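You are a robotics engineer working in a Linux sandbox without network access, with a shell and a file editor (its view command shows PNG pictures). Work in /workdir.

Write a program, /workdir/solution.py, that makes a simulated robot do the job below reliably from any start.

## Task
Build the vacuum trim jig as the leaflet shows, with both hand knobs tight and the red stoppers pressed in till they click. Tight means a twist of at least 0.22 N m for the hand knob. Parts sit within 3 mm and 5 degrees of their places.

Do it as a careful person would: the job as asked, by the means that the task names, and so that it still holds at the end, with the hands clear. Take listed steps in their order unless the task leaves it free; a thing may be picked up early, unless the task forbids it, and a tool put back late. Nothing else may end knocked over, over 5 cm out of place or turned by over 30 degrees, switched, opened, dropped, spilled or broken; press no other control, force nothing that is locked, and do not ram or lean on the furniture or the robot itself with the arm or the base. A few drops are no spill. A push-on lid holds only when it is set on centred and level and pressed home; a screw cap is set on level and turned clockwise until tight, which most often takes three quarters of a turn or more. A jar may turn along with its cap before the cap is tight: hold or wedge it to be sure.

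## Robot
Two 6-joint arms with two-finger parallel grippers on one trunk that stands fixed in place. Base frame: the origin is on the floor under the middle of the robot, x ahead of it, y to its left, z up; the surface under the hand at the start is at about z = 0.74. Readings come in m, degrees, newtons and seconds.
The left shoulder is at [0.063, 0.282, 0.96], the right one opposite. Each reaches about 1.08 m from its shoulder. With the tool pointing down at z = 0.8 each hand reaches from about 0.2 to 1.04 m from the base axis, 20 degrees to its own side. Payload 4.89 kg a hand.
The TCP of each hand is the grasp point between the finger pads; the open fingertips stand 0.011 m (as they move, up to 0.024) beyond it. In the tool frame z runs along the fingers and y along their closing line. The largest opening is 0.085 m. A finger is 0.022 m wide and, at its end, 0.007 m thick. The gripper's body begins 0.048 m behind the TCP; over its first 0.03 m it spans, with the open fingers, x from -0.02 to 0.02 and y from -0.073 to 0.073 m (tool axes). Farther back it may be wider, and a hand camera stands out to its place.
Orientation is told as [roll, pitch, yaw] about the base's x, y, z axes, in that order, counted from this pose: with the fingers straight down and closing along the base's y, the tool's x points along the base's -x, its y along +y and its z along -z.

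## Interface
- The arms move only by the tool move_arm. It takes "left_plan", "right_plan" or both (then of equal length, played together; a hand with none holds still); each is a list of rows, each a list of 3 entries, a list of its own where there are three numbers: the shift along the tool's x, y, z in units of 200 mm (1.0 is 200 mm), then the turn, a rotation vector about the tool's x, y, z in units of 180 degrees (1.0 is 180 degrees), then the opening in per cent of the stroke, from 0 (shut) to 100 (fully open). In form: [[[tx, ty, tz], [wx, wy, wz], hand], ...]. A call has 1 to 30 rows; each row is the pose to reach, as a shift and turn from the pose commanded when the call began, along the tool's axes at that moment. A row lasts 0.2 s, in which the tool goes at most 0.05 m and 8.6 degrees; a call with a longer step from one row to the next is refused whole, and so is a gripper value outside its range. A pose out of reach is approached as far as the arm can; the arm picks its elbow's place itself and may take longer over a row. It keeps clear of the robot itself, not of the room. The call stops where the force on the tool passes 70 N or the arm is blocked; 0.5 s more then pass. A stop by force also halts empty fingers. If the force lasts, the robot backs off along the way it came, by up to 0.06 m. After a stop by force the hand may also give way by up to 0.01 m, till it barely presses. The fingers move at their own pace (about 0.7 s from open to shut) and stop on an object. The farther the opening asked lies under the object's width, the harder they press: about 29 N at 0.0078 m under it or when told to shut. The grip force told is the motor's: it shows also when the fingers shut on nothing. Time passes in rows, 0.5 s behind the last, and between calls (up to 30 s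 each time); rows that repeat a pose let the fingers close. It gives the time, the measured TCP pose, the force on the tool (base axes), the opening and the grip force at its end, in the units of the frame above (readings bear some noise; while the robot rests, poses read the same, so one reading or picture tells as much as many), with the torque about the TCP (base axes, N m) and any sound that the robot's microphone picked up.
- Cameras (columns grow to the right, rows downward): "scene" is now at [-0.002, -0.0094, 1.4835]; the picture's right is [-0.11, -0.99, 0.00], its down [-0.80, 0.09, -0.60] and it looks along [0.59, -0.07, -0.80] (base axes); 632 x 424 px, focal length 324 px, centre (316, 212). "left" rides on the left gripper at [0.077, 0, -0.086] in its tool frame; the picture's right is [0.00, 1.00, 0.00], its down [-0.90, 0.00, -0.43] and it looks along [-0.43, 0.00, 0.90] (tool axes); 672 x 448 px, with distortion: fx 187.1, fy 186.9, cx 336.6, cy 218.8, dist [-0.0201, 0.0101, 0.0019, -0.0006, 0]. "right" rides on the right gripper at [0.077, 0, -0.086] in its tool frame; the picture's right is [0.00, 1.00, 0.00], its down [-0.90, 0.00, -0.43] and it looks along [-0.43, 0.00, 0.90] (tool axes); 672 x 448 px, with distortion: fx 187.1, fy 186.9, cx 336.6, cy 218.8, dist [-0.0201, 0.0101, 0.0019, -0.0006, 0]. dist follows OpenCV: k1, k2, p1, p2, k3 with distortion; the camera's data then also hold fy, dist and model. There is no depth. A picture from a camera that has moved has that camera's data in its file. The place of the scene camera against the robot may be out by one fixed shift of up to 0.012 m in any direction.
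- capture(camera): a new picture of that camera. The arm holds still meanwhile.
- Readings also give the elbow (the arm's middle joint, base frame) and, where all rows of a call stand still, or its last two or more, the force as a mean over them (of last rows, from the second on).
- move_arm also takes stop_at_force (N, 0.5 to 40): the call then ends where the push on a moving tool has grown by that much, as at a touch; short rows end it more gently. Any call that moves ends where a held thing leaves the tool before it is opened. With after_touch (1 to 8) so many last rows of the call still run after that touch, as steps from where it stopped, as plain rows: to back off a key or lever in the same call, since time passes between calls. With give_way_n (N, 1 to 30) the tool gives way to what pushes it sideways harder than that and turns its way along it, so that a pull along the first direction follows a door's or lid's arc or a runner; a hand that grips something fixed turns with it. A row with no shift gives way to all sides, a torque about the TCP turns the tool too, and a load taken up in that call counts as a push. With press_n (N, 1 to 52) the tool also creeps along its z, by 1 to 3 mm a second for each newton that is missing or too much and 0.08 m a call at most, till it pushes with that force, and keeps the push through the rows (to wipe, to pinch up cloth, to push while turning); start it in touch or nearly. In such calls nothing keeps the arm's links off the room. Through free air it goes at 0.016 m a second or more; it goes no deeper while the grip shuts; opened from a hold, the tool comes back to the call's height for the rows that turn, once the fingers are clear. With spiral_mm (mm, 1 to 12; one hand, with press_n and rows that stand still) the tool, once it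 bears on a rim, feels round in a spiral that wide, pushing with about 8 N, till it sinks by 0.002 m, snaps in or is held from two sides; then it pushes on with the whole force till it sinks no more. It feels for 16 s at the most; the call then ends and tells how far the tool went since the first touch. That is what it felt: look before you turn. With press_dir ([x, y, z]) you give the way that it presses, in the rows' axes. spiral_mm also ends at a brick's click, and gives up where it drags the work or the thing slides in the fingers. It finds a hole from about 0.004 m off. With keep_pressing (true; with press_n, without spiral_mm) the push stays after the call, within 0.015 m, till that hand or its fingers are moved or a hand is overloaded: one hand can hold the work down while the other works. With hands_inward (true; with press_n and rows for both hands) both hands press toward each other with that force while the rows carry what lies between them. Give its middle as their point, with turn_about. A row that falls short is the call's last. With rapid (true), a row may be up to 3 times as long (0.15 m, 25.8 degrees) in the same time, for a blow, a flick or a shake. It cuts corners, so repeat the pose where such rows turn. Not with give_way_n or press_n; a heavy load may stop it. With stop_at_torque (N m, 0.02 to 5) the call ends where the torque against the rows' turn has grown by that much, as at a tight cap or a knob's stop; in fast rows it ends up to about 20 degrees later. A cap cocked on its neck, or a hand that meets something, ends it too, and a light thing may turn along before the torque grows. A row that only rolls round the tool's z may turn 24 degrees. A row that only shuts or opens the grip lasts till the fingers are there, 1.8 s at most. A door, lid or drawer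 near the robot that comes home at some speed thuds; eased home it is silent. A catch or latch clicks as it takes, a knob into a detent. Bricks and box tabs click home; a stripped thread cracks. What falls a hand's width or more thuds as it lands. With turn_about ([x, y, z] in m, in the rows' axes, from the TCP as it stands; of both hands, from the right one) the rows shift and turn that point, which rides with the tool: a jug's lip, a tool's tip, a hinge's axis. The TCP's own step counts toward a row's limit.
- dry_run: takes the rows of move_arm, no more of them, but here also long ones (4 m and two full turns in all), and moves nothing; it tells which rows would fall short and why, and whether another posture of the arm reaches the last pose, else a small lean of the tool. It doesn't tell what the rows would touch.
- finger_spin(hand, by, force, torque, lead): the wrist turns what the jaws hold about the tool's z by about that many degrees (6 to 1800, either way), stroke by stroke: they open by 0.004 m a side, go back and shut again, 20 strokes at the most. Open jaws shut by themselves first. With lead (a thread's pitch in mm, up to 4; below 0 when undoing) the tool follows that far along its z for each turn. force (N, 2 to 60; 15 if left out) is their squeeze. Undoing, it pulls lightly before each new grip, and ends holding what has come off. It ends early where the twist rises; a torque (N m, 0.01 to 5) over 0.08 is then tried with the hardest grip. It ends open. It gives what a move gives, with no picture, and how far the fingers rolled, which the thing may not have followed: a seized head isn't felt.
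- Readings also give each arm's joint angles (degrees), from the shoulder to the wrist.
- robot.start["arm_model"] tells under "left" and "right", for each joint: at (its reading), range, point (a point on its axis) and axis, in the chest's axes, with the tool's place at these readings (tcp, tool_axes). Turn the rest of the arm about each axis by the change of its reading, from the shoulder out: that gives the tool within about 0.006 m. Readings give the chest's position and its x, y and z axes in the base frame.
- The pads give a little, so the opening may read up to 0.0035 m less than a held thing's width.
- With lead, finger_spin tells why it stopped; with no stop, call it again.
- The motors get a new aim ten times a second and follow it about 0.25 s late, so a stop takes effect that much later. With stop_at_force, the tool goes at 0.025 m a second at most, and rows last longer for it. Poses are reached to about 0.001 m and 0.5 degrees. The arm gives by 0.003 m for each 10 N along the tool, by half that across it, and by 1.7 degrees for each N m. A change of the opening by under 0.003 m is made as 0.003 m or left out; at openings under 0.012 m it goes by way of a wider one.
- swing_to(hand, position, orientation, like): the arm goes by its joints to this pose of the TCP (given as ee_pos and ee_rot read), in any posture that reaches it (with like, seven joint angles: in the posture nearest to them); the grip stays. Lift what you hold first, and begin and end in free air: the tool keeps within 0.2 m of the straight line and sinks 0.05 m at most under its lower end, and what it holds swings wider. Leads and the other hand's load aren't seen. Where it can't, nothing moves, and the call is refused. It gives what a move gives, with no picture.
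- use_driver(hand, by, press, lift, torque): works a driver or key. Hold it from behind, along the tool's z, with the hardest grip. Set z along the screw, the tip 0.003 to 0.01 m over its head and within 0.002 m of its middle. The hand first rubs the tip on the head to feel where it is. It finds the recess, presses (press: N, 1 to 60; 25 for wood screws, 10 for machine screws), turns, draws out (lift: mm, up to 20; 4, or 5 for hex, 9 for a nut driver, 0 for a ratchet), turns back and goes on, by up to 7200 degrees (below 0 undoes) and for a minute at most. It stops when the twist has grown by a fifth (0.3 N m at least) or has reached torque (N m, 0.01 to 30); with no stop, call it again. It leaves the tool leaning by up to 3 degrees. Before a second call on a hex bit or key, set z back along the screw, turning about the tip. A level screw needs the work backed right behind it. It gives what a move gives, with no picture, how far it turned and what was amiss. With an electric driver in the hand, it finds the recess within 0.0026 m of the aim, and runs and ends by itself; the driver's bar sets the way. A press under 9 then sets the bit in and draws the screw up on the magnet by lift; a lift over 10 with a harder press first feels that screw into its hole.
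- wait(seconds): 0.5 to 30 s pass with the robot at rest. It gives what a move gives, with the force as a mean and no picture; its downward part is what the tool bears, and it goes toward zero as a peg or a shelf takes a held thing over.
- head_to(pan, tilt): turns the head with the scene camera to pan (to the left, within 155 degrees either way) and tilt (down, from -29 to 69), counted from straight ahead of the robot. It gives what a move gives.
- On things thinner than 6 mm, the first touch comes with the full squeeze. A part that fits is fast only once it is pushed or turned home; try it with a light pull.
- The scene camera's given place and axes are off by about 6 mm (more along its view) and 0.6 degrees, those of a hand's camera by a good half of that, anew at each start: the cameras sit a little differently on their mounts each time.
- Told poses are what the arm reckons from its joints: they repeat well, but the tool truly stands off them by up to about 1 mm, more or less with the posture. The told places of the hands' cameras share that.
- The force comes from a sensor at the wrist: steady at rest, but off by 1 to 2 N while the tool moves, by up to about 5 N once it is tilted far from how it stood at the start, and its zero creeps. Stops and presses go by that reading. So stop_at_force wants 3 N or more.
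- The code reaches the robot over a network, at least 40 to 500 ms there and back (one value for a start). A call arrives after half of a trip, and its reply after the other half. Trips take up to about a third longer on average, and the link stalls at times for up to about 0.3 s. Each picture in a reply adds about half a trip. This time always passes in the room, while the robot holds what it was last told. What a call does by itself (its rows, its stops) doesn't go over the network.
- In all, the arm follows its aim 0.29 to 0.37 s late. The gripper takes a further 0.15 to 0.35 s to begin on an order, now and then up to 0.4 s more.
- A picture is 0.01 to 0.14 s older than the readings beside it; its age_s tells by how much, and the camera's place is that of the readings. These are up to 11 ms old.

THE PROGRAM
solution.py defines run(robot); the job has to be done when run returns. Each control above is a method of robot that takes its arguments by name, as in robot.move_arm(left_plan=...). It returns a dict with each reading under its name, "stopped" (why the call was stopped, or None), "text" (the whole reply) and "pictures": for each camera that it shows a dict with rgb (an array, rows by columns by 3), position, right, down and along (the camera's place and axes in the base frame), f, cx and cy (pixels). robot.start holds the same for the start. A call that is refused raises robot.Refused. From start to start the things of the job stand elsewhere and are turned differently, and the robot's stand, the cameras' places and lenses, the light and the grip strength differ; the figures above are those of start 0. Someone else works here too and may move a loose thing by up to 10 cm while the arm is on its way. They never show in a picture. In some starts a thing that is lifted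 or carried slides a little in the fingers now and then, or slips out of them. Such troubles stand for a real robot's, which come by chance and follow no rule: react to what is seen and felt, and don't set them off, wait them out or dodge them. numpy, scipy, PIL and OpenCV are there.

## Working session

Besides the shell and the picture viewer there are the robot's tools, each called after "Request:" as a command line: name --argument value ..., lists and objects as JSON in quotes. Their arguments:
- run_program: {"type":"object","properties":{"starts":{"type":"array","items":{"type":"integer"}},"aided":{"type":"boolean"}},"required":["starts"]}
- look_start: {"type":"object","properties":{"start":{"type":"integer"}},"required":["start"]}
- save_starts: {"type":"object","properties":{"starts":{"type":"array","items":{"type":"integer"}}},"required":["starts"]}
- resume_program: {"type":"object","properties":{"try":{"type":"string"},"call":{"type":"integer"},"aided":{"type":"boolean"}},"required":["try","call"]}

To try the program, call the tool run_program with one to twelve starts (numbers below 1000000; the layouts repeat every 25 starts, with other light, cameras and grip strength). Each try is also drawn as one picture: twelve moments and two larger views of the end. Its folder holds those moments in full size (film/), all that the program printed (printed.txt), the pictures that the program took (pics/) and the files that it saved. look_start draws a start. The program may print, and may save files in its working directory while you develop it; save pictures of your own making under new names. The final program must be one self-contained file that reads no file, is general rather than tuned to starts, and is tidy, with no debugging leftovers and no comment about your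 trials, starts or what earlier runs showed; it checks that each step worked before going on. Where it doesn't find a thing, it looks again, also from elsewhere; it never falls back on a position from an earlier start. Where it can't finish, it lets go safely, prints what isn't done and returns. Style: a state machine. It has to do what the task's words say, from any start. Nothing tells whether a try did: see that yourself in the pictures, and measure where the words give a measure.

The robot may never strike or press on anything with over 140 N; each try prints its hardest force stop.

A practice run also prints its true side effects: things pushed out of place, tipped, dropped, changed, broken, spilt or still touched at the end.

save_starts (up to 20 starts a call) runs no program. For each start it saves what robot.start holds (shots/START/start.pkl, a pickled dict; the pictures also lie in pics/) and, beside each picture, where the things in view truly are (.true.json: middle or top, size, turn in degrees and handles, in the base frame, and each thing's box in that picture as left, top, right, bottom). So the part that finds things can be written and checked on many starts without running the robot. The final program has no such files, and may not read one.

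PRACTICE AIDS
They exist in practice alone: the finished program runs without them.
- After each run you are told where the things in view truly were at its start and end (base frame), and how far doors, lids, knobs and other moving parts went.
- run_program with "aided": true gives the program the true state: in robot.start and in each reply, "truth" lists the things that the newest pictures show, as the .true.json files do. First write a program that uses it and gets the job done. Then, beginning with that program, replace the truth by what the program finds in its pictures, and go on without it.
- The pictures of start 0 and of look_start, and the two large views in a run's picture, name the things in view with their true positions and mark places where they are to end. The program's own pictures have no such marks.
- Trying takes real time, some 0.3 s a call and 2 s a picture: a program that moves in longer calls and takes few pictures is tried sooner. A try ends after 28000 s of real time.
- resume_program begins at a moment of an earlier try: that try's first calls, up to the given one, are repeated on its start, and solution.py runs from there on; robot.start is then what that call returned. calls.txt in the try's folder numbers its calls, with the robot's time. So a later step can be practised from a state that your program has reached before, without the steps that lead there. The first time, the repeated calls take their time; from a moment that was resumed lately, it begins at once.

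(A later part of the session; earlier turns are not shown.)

```bash
cd /workdir && ls && ls src tools runs && wc -l src/*.py && cat src/i_arm.py
```

```text
__pycache__
pics
runs
shots
solution.py
src
start0
tools
view
runs:
002_start1
004_start10
005_start10
006_start3
007_start0
007_start16
008_start1
008_start10
008_start11
008_start12
008_start2
008_start3
008_start4
008_start5
008_start6
008_start7
008_start8
008_start9
009_start13
009_start14
009_start15
009_start17
009_start18
009_start19
009_start20
009_start21
009_start22
009_start23
009_start24
010_start10
011_start20
012_start11
012_start20
013_start20
014_start20
015_start20
016_start20
017_start20
018_start20
019_start20
020_start20
021_start20

src:
a_kin.py
b_shape.py
c_parts.py
d_hand.py
e_view.py
f_find.py
g_small.py
h_plan.py
i_arm.py
j_job.py
x1.py
x2.py
x3.py
x4.py
x5.py
x6.py
xlib.py
xrig.py
y_dev.py

tools:
build.sh
cal0.py
calall.py
col0.py
col1.py
crops0.py
data.py
dim_base.py
dim_parts.py
dims.py
ed.py
geo.py
handpic.py
leaf.py
lg.sh
lib.py
mont.py
odd.py
ortho0.py
see.py
survey.py
t_bad.py
t_base.py
t_big.py
t_big2.py
t_cal.py
t_nov.py
t_one.py
t_plan.py
t_small.py
t_small2.py
t_small3.py
t_why.py
   146 src/a_kin.py
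   197 src/b_shape.py
   161 src/c_parts.py
    45 src/d_hand.py
   361 src/e_view.py
   123 src/f_find.py
   233 src/g_small.py
   205 src/h_plan.py
   144 src/i_arm.py
   301 src/j_job.py
    33 src/x1.py
    86 src/x2.py
    30 src/x3.py
    22 src/x4.py
    12 src/x5.py
    14 src/x6.py
    29 src/xlib.py
    39 src/xrig.py
    57 src/y_dev.py
  2238 total


# ---------------------------------------------------------------- moving an arm

STROKE = 0.085
BRISK, GENTLE, SLOW, CREEP = (0.08, 18), (0.05, 12), (0.005, 2), (0.0015, 1)    # m and degrees a row


def between(A, B, share):
    return pose(A[:3, 3] + share * (B[:3, 3] - A[:3, 3]), A[:3, :3] @ from_rotvec(share * rotvec(A[:3, :3].T @ B[:3, :3])))


def paced(path, pace):
    """Rows along a path that start and end gently."""
    effort = np.r_[0, np.cumsum([max(np.divide(gap(a, b), pace)) for a, b in pairwise(path)])]
    shares = np.linspace(0, 1, int(1.5 * effort[-1]) + 2)[1:-1]
    marks = np.interp(shares ** 2 * (3 - 2 * shares) * effort[-1], effort, np.arange(len(path)))
    return [between(path[int(mark)], path[int(mark) + 1], mark % 1) for mark in marks] + [path[-1]]


class Arm:
    """One arm with its camera, the pose and opening that it was last told, and what it holds."""

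    def __init__(self, robot, hand):
        self.robot, self.hand, self.reading = robot, hand, robot.start
        self.kinematics, self.camera = Kinematics(hand, robot.start), Camera()
        self.aim, self.opening = self.tool, STROKE
        self.load = self.hold = None
        self.home = self.kinematics.tool(np.array([95 * self.kinematics.side, 0.3, TABLE + 0.31, 0, 0, 0]))

    @property
    def tool(self):
        turned = Rotation.from_euler('xyz', self.reading[self.hand + '_ee_rot'], degrees=True)
        return pose(self.reading[self.hand + '_ee_pos'], turned.as_matrix() @ FINGERS_DOWN)

    @property
    def width(self):
        return self.reading[self.hand + '_width']

    @property
    def force(self):
        return np.array(self.reading[self.hand + '_ft_force'])

    @property
    def torque(self):
        return np.array(self.reading[self.hand + '_torque'])

    def play(self, poses, **options):
        """Moves through the poses, one a row; gives the reason if the arm stopped short."""
        for first in range(0, len(poses), 30):
            chunk = np.array(poses[first:first + 30])
            rows = [[(step[:3, 3] / 0.2).tolist(), (rotvec(step[:3, :3]) / np.pi).tolist(), 100 * self.opening / STROKE]
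                    for step in inverse(self.aim) @ chunk]
            self.reading = self.robot.move_arm(**{self.hand + '_plan': rows}, **options)
            stopped = self.reading['stopped'] or ('out of reach' if 'out of reach' in self.reading['text'] else None)
            self.aim = self.tool if stopped or 'press_n' in options else chunk[-1]
            note('   play', self.hand[0], len(rows), options, 'off', (self.tool - chunk[-1])[:3, 3] * 1e3, 'F', self.force, 'w %.1f' % (self.width * 1e3), (self.reading['stopped'] or '').replace('the force on the tool changed by as much as was asked', 'FORCE').split('; the commanded')[0], extra(self.reading))  #D
            if self.load:
                self.load.pose = self.tool @ self.hold
            if stopped:
                return stopped
        return None

    def move(self, goal, pace=GENTLE):
        """Goes straight to a pose through free air."""
        return self.play(paced([self.aim, goal], pace), rapid=True)

    def feel(self, goal, pace, force):
        """Goes straight and evenly towards a pose; gives the reason if it was stopped on the way."""
        count = int(max(np.divide(gap(self.aim, goal), pace))) + 1
        return self.play([between(self.aim, goal, (k + 1) / count) for k in range(count)], stop_at_force=force)

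    def grip(self, opening):
        self.opening = float(np.clip(opening, 0, STROKE))
        self.play([self.aim])

    def look(self):
        view = View(self.robot.capture(camera=self.hand)['pictures'][self.hand], self.camera, self.width)
        if self.load:
            self.load.pose = view.tool @ self.hold
        return view

    def room(self, tools, obstacles):
        """The room that hand and load have to spare at each of the tool's poses."""
        width = round(self.width, 3)
        room = hand_room(self, *hand_hull(width, width if self.load else max(width, self.opening)), tools, obstacles)
        return np.minimum(room, clearance(self.load.shape.hull, tools @ self.hold, obstacles).min(0)) if self.load else room

    def within_reach(self, stances):
        """The poses of stances, each drawn in or pushed out as far as the arm needs to take it."""
        shifts = np.outer(sorted(np.arange(-150, 151) * 0.002, key=abs), (0, 1, 0, 0, 0, 0))
        first = (self.kinematics.slack(stances[:, None] + shifts) >= -0.002).argmax(1)
        return np.array([self.kinematics.tool(stance) for stance in stances + shifts[first]])

    def route(self, goal, obstacles):
        """The legs of a way to a pose: up, across and down, as low as clears the obstacles."""
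        start, end = (self.kinematics.stance(T) for T in (self.aim, goal))
        shares = np.linspace(0, 1, int(max(gap(self.aim, goal)[0] / 0.015, np.abs(end - start).max() / 6)) + 3)[:, None]
        line = np.array([self.kinematics.tool(stance) for stance in start + shares * (end - start)])
        line[:, :3, 3] = self.aim[:3, 3] + shares * (goal[:3, 3] - self.aim[:3, 3])
        line = self.kinematics.stance(line)
        ways = []
        for height in max(TABLE + 0.095, min(start[2], end[2])) + np.arange(0, 0.24, 0.015):
            raised = line.copy()
            raised[:, 2] = np.maximum(line[:, 2], height)
            across = self.within_reach(raised)
            ways.append((min(self.room(across, obstacles).min(), 0.007) - 0.002 * height, raised, across))
            if ways[-1][0] >= 0.007 - 0.002 * height:
                break
        _, raised, across = max(ways, key=lambda way: way[0])
        up, down = (self.within_reach(np.linspace(a, b, 12)) for a, b in ((start, raised[0]), (raised[-1], end)))
        note('  route %.3f room %.1f' % (raised[:, 2].max(), 1e3 * self.room(across, obstacles).min()), end)  #D
        return [leg for leg in ([self.aim, *up[1:]], across, [*down[:-1], goal]) if max(gap(leg[0], leg[-1])) > 1e-4]

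    def travel(self, goal, obstacles):
        """Goes to a pose over the obstacles; gives the reason if it was stopped on the way."""
        calls = [[]]
        for leg in self.route(goal, obstacles):
            rows = paced(leg, GENTLE if self.load else BRISK)
            if len(calls[-1]) + len(rows) > 30:
                calls.append([])
            calls[-1] += rows
        return next(filter(None, (self.play(rows, rapid=True) for rows in calls if rows)), None)

    def viewpoint(self, point, height, slant, obstacles, spins=range(-150, 151, 30), earlier=()):
        """Cost and pose of the best view of a point, slant degrees off the fingers' line, unlike the earlier views."""
        way = point - self.kinematics.shoulder
        pan = np.degrees(np.arctan2(way[1], way[0])) + 9 * self.kinematics.side
        tools, costs = [], []
        for lean, spin, rise in product((-24, -12, 0, 12, 24, 36), spins, (0, 0.03, 0.07, 0.15)):
            R = turn('z', pan) @ turn('y', -lean) @ turn('z', spin) @ FINGERS_DOWN
            sight, offset = R @ turn('y', -slant)[:, 2], R @ CAMERA_MOUNT[:3, 3]
            eye = point + sight * (height + rise + offset[2] - point[2]) / sight[2]
            tools.append(pose(eye - offset, R))
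            alike = max((ramp(angle_between(eye - point, view.eye - point), 45, 0) for view in earlier), default=0)
            costs.append(abs(lean) / 40 + rise / 0.05 + 3 * alike + 2 * ramp(sight[2], -0.8, -0.5))
        tools, stances = np.array(tools), self.kinematics.stance(np.array(tools))
        costs = np.array(costs) + np.abs(stances[:, 5] - self.kinematics.stance(self.aim)[5]) / 400
        around = point + np.r_[np.eye(3), -np.eye(3)[:2]] * 0.008
        others = [thing for thing in obstacles if not thing.touches(point, 0.002)]
        usable = np.flatnonzero(self.kinematics.slack(stances) > 0)
        usable = usable[self.room(tools[usable], obstacles) > 0.006]
        hidden = [hidden_by(others, around, (tools[k] @ CAMERA_MOUNT)[:3, 3]).mean() for k in usable]
        return min(zip(costs[usable] + 6 * np.array(hidden), tools[usable]), key=lambda way: way[0], default=(np.inf, None))
```

```bash
cd /workdir && cat src/j_job.py src/y_dev.py
```

```text
# ---------------------------------------------------------------- the job

class Step:
    """A step of the leaflet: a kind of part and its seats on the base (x, y, z in mm, and yaw).

    The part meets its guides when it is entry mm over its seat, and may be let go up to drop mm over it.
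    """

    def __init__(self, kind, seats, entry, drop=0, hosts=()):
        self.kind, self.entry, self.drop, self.hosts = kind, entry * MM, drop * MM, hosts
        self.seats = [flat_pose(x * MM, y * MM, z * MM, yaw) for x, y, z, yaw in seats]


def pair(x, y, z):
    return [(-x, y, z, 0), (x, y, z, 0)]


LEAFLET = [Step('ball', pair(153, -66, 11), 14, 9), Step('bushing', pair(153, 66, 9.5), 15.5, 6),
           Step('long wall', [(0, 52, 17, 180), (0, -52, 17, 0)], 8),
           Step('hose wall', [(115, 0, 25, 0)], 55, hosts=['long wall']),
           Step('baffle', [(0, 0, 25, 0)], 55, hosts=['long wall']),
           Step('plain wall', [(-115, 0, 25, 0)], 55, hosts=['long wall']),
           Step('gasket', [(0, 0, 80, 0)], 33, 13), Step('nest', [(0, 0, 84, 0)], 29),
           Step('ring', pair(80, 0, 96), 17, 12), Step('knob', pair(80, 0, 106), 7),
           Step('dowel', pair(28, 0, 100), 12, 3, ['nest']), Step('stopper', pair(62, -32, 87), 9, 6, ['nest']),
           Step('crown', [(0, 0, 112, 0)], 22, hosts=['dowel'])]
PARTS = [step.kind for step in LEAFLET for _ in step.seats]
IN_HAND = spread((0.002, 0.0003, 0.002), (0.7, 5, 0.5))
SEEN_ANEW = spread((0.005, 0.005, 0.0005), (0.06, 0.06, 2))


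class Job:
    """The state machine: each state is a method that returns the next one, or None at the end."""

    def __init__(self, robot):
        self.robot, self.arms = robot, [Arm(robot, hand) for hand in HANDS]
        self.base = self.bench = self.scene = self.backdrop = None
        self.fixtures, self.loose, self.built = [], [], []
        self.open_seats = [(step, seat) for step in LEAFLET for seat in step.seats]
        self.arm = self.step = self.part = self.transfer = self.seat_taken = None

    def run(self, state):
        while state:
            checkpoint(self, state)  #D
            state = state()

    # ---- what is where

    def things(self, but=None):
        return [thing for thing in self.built + self.fixtures + self.loose if thing is not but]

    def obstacles(self, but=None):
        return self.things(but) + [self.backdrop]

    def region(self, half, front, back):
        return Region(self.bench, (-half, half), (front, back))

    # ---- moving

    def take_over(self, arm):
        """Makes an arm the working one; the other goes out of its way."""
        if self.arm not in (None, arm):
            self.arm.travel(self.arm.home, self.obstacles())
        self.arm = arm

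    def go(self, goal):
        return self.arm.travel(goal, self.obstacles(self.arm.load))

    def look_at(self, point, height, slant, arms=None, **wishes):
        """A new view of a point by a hand camera, in a list that is empty if there is no place for one."""
        ways = [(*arm.viewpoint(point, height, slant, self.obstacles(arm.load), **wishes), arm) for arm in arms or self.arms]
        _, tool, arm = min(ways, key=lambda way: way[0] + 1.2 * (way[2] is not self.arm))
        if tool is None:
            return []
        self.take_over(arm)
        return [] if self.go(tool) else [arm.look()]

    def nearest_arm(self, point):
        return min(self.arms, key=lambda arm: np.linalg.norm((point - arm.kinematics.shoulder)[:2]))

    # ---- states: getting to know the bench

    def find_base(self):
        for arm in self.arms:
            arm.travel(arm.home, [])
        zone = Region(pose(TABLE * UP), (0.25, 1.15), (-0.85, 0.85))
        for head in (None, (0, 50), (25, 45), (-25, 45)):
            if head:
                self.robot.head_to(pan=head[0], tilt=head[1])
            self.scene = View(self.robot.capture(camera='scene')['pictures']['scene'], Camera())
            self.scene.camera.balance([self.scene], zone.points(0.02).reshape(-1, 3))
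            guesses = find_flat([self.scene], ['base'], np.eye(4), 0.025, zone, 3, [])
            if guesses and guesses[0][0].borne_out:
                self.base = guesses[0][1]
                self.built = [self.base]
                self.set_bench()
                return self.calibrate_cameras
        return self.give_up('the base was not found')

    def set_bench(self):
        """The bench's frame lies under the base, with its front towards the robot."""
        self.bench = self.base.pose @ flat_pose(0, 0, 0, 180 * (self.base.pose[0, 1] < 0))
        self.backdrop = Thing('backdrop', self.bench)
        self.fixtures = [find_leaflet(self.scene, self.bench)]

    def calibrate_cameras(self):
        self.arms = [arm for arm in self.arms if np.linalg.norm((self.base.middle - arm.kinematics.shoulder)[:2]) < 0.97]
        self.views, rough = [], self.base.pose
        for arm in self.arms:
            self.take_over(arm)
            views = []
            for x, spin in ((0, 0), (0.1, 120), (0, 60), (0, -60), (-0.1, -120)):
                views += self.look_at(apply(self.bench, (x, -0.03, 0)), TABLE + 0.16, 6, [arm], spins=[spin])
            arm.camera.balance(views, self.region(0.45, -0.26, 0.2).points(0.02).reshape(-1, 3))
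            guesses = find_flat(views[:1], ['base'], np.eye(4), 0.025, self.region(0.28, -0.2, 0.2), 2, [])
            if not guesses:
                return self.give_up('the hand camera does not see the base')
            calibrate(views, [guesses[0][1]], (20, 15, 11, 8, 6, 4, 3, 2, 1.4, 1.4))
            turns = [Thing('base', guesses[0][1].pose @ flat_pose(0, 0, 0, yaw)) for yaw in (0, 180)]
            self.base.pose = max(turns, key=lambda thing: Rating(views, thing).evidence).pose
            note('mount', (inverse(CAMERA_MOUNT) @ arm.camera.mount)[:3, 3] * 1e3, 'base', self.base.pose[:3, 3] * 1e3, yaw_of(self.base.pose), Rating(views, self.base).edges)  #D
            if arm is self.arms[0]:
                self.scene.tool = min((thing.pose for thing in turns), key=lambda T: gap(T, rough)[1]) @ inverse(rough) @ self.scene.tool
                self.set_bench()
            self.views += views
            points = [apply(self.bench, (x, y, 0)) for k, x in enumerate(np.linspace(-0.39, 0.39, 7))
                      for y in (-0.2, -0.04, 0.13)[::(-1) ** k]]
            for point in points:
                if self.nearest_arm(point) is arm:
                    self.views += self.look_at(point, TABLE + 0.15, 6, [arm])
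        return self.sort_out

    def sort_out(self):
        large = find_large(self.views, ['rack'] + PARTS, self.things(), self.region(0.62, -0.32, 0.34))
        self.fixtures += [thing for thing in large if thing.kind == 'rack']
        self.fixtures += [Thing('rest', shifted(thing.pose, -0.014 * UP)) for thing in large if thing.kind == 'gasket']
        self.loose = [thing for thing in large if thing.kind != 'rack']
        self.loose += find_small(self.views, [kind for kind in PARTS if kind in SMALL], self.things(), self.region(0.52, -0.275, 0.25))
        for t in self.loose: note('found', t.kind, apply(inverse(self.bench), t.middle) * 1e3, 'tilt %.0f' % angle_between(t.pose[:3, 2], UP))  #D
        keep('survey', self.views, self.things())  #D
        self.views = []
        return self.choose

    # ---- states: one part after another

    def choose(self):
        if not self.open_seats:
            return None
        self.step = self.open_seats[0][0]
        mine = [thing for thing in self.loose if thing.kind == self.step.kind]
        if not mine:
            return self.give_up(f'no {self.step.kind} was found')
        self.part = mine[0]
        return self.inspect if self.part.kind in SMALL else self.plan

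    def inspect(self):
        part, views = self.part, []
        for _ in range(2 if part.pose[2, 2] > 0.999 else 3):
            views += self.look_at(part.middle, part.middle[2] + 0.06, 20, earlier=views)
        others = self.things(part)
        guess = settled([view.discounting(others) for view in views], Thing(part.kind, part.pose.copy()), others)
        note('inspect', part.kind, 'moved %.1f %.1f' % (gap(part.pose, guess.thing.pose)[0] * 1e3, angle_between(part.pose[:3, 2], guess.thing.pose[:3, 2])), 'worth %.0f edges %.2f colour %.2f' % (guess.worth, guess.rating.edges, guess.rating.colour))  #D
        part.pose = guess.thing.pose
        return self.plan

    def plan(self):
        part, step, obstacles = self.part, self.step, self.obstacles(self.part)
        drops = np.arange(0.004 * (part.kind == 'gasket'), step.drop + 1e-4, 0.003)
        ends = [(seat, drop, T) for mine, seat in self.open_seats if mine is step for drop in drops
                for T in symmetric(part.kind, shifted(self.base.pose @ seat, drop * UP)) if T[2, 2] > 0]
        source = Stop(face_grasps(part.kind), symmetric(part.kind, part.pose), 0, self.arms, obstacles)
        target = Stop(face_grasps(part.kind), np.array([end[2] for end in ends]), [150 * end[1] for end in ends],
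                      self.arms, obstacles)
        self.transfer = Transfer(source, target)
        self.seat_taken, self.drop, _ = ends[self.transfer.choice]
        cost, region = self.transfer.cost, self.region(0.42, -0.225, 0.2)
        if cost > 7:
            leg, whole = relay_transfer(part.kind, source, target, self.arms, obstacles, region)
            if whole < cost:
                self.transfer, self.seat_taken, cost = leg, None, whole
        if cost > 14 and part.kind in SMALL:
            leg = pinch_transfer(part, self.arms, obstacles, region)
            if leg and leg.cost + 10 < cost:
                self.transfer, self.seat_taken, cost = leg, None, leg.cost
        way = self.transfer
        note('plan', part.kind, way.arm.hand, 'cost %.1f' % cost, 'tilts %.0f %.0f' % tuple(angle_between((T @ way.grasp)[:3, 2], -UP) for T in (way.start, way.end)), 'w', way.grasps.width, 'seat', None if self.seat_taken is None else self.seat_taken[:3, 3] * 1e3, 'drop', self.drop)  #D
        if not np.isfinite(cost):
            return self.give_up(f'the hand finds no way to take the {part.kind}')
        part.pose = way.start
        return self.fetch

    def widest_opening(self, tool, width):
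        """The widest opening round a part that keeps the fingers clear of its neighbours."""
        for space in np.arange(WIDEST_GAP, LEAST_GAP, -0.001):
            if hand_room(self.arm, *hand_hull(width, width + 2 * space), tool[None], self.obstacles(self.part))[0] > 0.002:
                return width + 2 * space
        return width + 2 * LEAST_GAP

    def fetch(self):
        part, way, arm = self.part, self.transfer, self.transfer.arm
        self.take_over(arm)
        arm.opening = STROKE
        self.go(backed_off(part.pose @ way.grasp, 0.045))
        view, before = arm.look(), part.pose
        refine([view], [part], spread((0.003, 0.003, 1e-5), (0.001, 0.001, 3)), NEAR, self.things(part))
        rating = Rating([view], part, self.things(part))
        note('fetch', part.kind, 'moved %.1f %.1f' % (gap(before, part.pose)[0] * 1e3, gap(before, part.pose)[1]), 'edges %.2f colour %.2f' % (rating.edges, rating.colour))  #D
        keep('fetch', [view], self.things())  #D
        tool = part.pose @ way.grasp
        arm.grip(self.widest_opening(tool, way.grasps.width))
        arm.move(backed_off(tool, 0.03))
        if arm.feel(tool, SLOW, 6):
            return self.give_up('blocked')
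        arm.grip(0)
        note('gripped %.1f for %.1f' % (arm.width * 1e3, way.grasps.width * 1e3), arm.reading[arm.hand + '_grip_force'])  #D
        if not -0.004 < arm.width - way.grasps.width < 0.002:
            return self.give_up('missed')
        arm.load, arm.hold = part, pose((inverse(arm.tool) @ tool)[:3, 3] * (1, 0, 1)) @ inverse(way.grasp)
        arm.move(shifted(arm.aim, 0.03 * UP))
        self.check_hold(arm.look())
        return self.set_aside if self.seat_taken is None else self.seat

    def check_hold(self, view):
        arm, part = self.arm, self.part
        refine([view], [part], IN_HAND, NEAR, self.things(part), view.tool[:3, :3])
        rating = Rating([view], part, self.things(part))
        note('hold', (inverse(view.tool) @ part.pose - arm.hold)[:3, 3] * 1e3, np.degrees(rotvec((inverse(view.tool) @ part.pose)[:3, :3] @ arm.hold[:3, :3].T)), 'edges %.2f colour %.2f' % (rating.edges, rating.colour))  #D
        arm.hold = inverse(view.tool) @ part.pose
        keep('hold', [view], self.things())  #D

    def tool_for(self, goal, height):
        """The tool's pose that holds the part at a height over a goal, with the least turn from how it is held."""
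        arm, T = self.arm, self.arm.aim @ self.arm.hold
        R = aligning(T[:3, 2], goal[:3, 2]) @ T[:3, :3] if self.part.kind in ROUND + ('knob',) else \
            min(symmetric(self.part.kind, goal), key=lambda S: gap(S, T)[1])[:3, :3]
        return pose(goal[:3, 3] + height * goal[:3, 2], R) @ inverse(arm.hold)

    def sight_jig(self, view):
        """Follows the jig; gives its pose as this view shows it, which takes in the arm's own error here."""
        group = [Thing(thing.kind, thing.pose) for thing in self.built]
        refine([view], group, SEEN_ANEW, WIDE, self.fixtures + self.loose)
        seen = group[0].pose
        D = inverse(self.base.pose) @ seen; note('base seen', D[:3, 3] * 1e3, np.degrees(rotvec(D[:3, :3])), 'edges %.2f' % Rating([view], group[0], group[1:] + self.fixtures + self.loose).edges)  #D
        change = flat_pose(*seen[:2, 3], TABLE, yaw_of(seen)) @ inverse(self.base.pose)
        for thing in self.built:
            thing.pose = change @ thing.pose
        return seen

    def sight_seat(self, view):
        seen = self.sight_jig(view) @ self.seat_taken
        return flat_pose(*seen[:3, 3], yaw_of(seen))

    def seat(self):
        arm, part, step = self.arm, self.part, self.step
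        self.go(shifted(self.transfer.end, (step.entry - self.drop + 0.012) * UP) @ inverse(arm.hold))
        view = arm.look()
        self.check_hold(view)
        goal = self.sight_seat(view)
        arm.move(self.tool_for(goal, step.entry + 0.003))
        rep = lambda tag: note(tag, 'part off', (inverse(goal) @ part.pose)[:3, 3] * 1e3, np.degrees(rotvec((inverse(goal) @ part.pose)[:3, :3])), 'F', arm.force, 'T', arm.torque)  #D
        rep('over')  #D
        stopped = arm.feel(self.tool_for(goal, max(step.entry - 0.005, self.drop)), CREEP, 4)
        rep('entered')  #D
        if stopped:
            arm.play([arm.aim] * 2, press_n=8, spiral_mm=3, press_dir=(-arm.aim[2, :3]).tolist())
            rep('spiral')  #D
        arm.feel(self.tool_for(goal, self.drop - 0.001), (0.003, 1), 5)
        rep('home')  #D
        return self.release

    def release(self):
        arm, part = self.arm, self.part
        arm.grip(self.widest_opening(arm.tool, self.transfer.grasps.width))
        arm.load = None
        arm.move(backed_off(arm.aim, 0.045))
        arm.grip(STROKE)
        view = arm.look()
        if self.seat_taken is not None:
            goal = self.sight_seat(view)
            part.pose = self.tool_for(goal, 0) @ arm.hold
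            refine([view], [part], spread(0.002, 1), NEAR, self.things(part))
            rating = Rating([view], part, self.things(part))
            note('SEATED', part.kind, (inverse(goal) @ part.pose)[:3, 3] * 1e3, np.degrees(rotvec((inverse(goal) @ part.pose)[:3, :3])), 'edges %.2f colour %.2f' % (rating.edges, rating.colour))  #D
            keep('seated', [view], self.things())  #D
            part.pose = self.tool_for(self.base.pose @ self.seat_taken, 0) @ arm.hold
            self.loose.remove(part)
            self.built.append(part)
            self.open_seats = [entry for entry in self.open_seats if entry[1] is not self.seat_taken]
        return self.choose

    def set_aside(self):
        arm = self.arm
        tool = self.transfer.end @ inverse(arm.hold)
        self.go(shifted(tool, 0.02 * UP))
        arm.feel(shifted(tool, -0.001 * UP), (0.003, 1), 4)
        return self.release

    def give_up(self, why):
        print('Not done:', why)


# ---------------------------------------------------------------- development harness
import builtins, pickle, time, glob, os, traceback, resource
np.set_printoptions(precision=2, suppress=True, linewidth=200)
_log = open('log.txt', 'w'); _t0 = time.time(); _P = [None]
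def note(*a):
    builtins.print('%6.1f' % (_P[0].clock if _P[0] else 0), *a, file=_log, flush=True)
_KNOWN = ('clock', 'left_', 'right_', 'chest', 'head pan', 'truth')
def extra(r):
    return ' / '.join(l for l in r['text'].split('\n') if l.strip() and not l.startswith(_KNOWN) and 'joints allow' not in l and l != r['stopped'])[:400]
class Proxy:
    def __init__(s, robot):
        s.r = robot; s.start = robot.start; s.Refused = robot.Refused; s.calls = 0; s.clock = robot.start['clock']; s.truth = robot.start.get('truth'); s.pics = 0
    def __getattr__(s, name):
        f = getattr(s.r, name)
        def call(**k):
            s.calls += 1; r = f(**k); s.clock = r.get('clock', s.clock); s.truth = r.get('truth') or s.truth
            return r
        return call
class _Pickler(pickle.Pickler):
    def persistent_id(s, o):
        if isinstance(o, type) and globals().get(o.__name__) is o and o.__module__ == Thing.__module__: return ('class', o.__name__)
        if isinstance(o, Shape): return ('shape', [k for k in SHAPES if SHAPES[k] is o][0])
        if isinstance(o, Proxy): return ('robot', 0)
        if isinstance(o, np.ndarray) and o.dtype == np.float32 and o.shape[:2] == (448, 672): return ('none', 0)
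class _Unpickler(pickle.Unpickler):
    def persistent_load(s, p):
        return globals()[p[1]] if p[0] == 'class' else SHAPES[p[1]] if p[0] == 'shape' else _P[0] if p[0] == 'robot' else None
def dump(o, f):
    with open(f, 'wb') as h: _Pickler(h).dump(o)
def undump(f):
    import gc
    o = _Unpickler(open(f, 'rb')).load()
    for v in gc.get_objects():
        if isinstance(v, View) and v.__dict__.get('smooth', 0) is None: del v.__dict__['smooth']
    return o
def checkpoint(job, state):
    p = _P[0]; note('== %s call %d real %.0f cpu %.0f mem %.0f' % (state.__name__, p.calls, time.time() - _t0, time.process_time(), resource.getrusage(0).ru_maxrss / 1e3), getattr(job.part, 'kind', ''))
    if state.__name__ in SAVE_AT: dump((job, state.__name__, p.calls), 'state_%04d_%.1f.pkl' % (p.calls, p.clock))
def keep(tag, views, things):
    p = _P[0]; dump((views, things), 'see_%04d_%s.pkl' % (p.calls, tag))
SAVE_AT = ('choose', 'seat', 'tighten', 'press')
def run(robot):
    p = _P[0] = Proxy(robot)
    try:
        if p.clock > 0:
            start = os.getcwd().split('_start')[-1]
            note('resume', os.getcwd(), p.clock); f = min(sorted(glob.glob('/workdir/runs/*_start%s/state_*.pkl' % start))[::-1], key=lambda f: abs(float(f[:-4].split('_')[-1]) - p.clock))
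            job, name, p.calls = undump(f); note('resumed', f)
            if 'patch' in globals(): name = patch(job) or name
            job.run(getattr(job, name))
        else:
            job = Job(p)
            job.run(job.find_base)
    except Exception:
        note(traceback.format_exc()); print(traceback.format_exc()[-700:])
```

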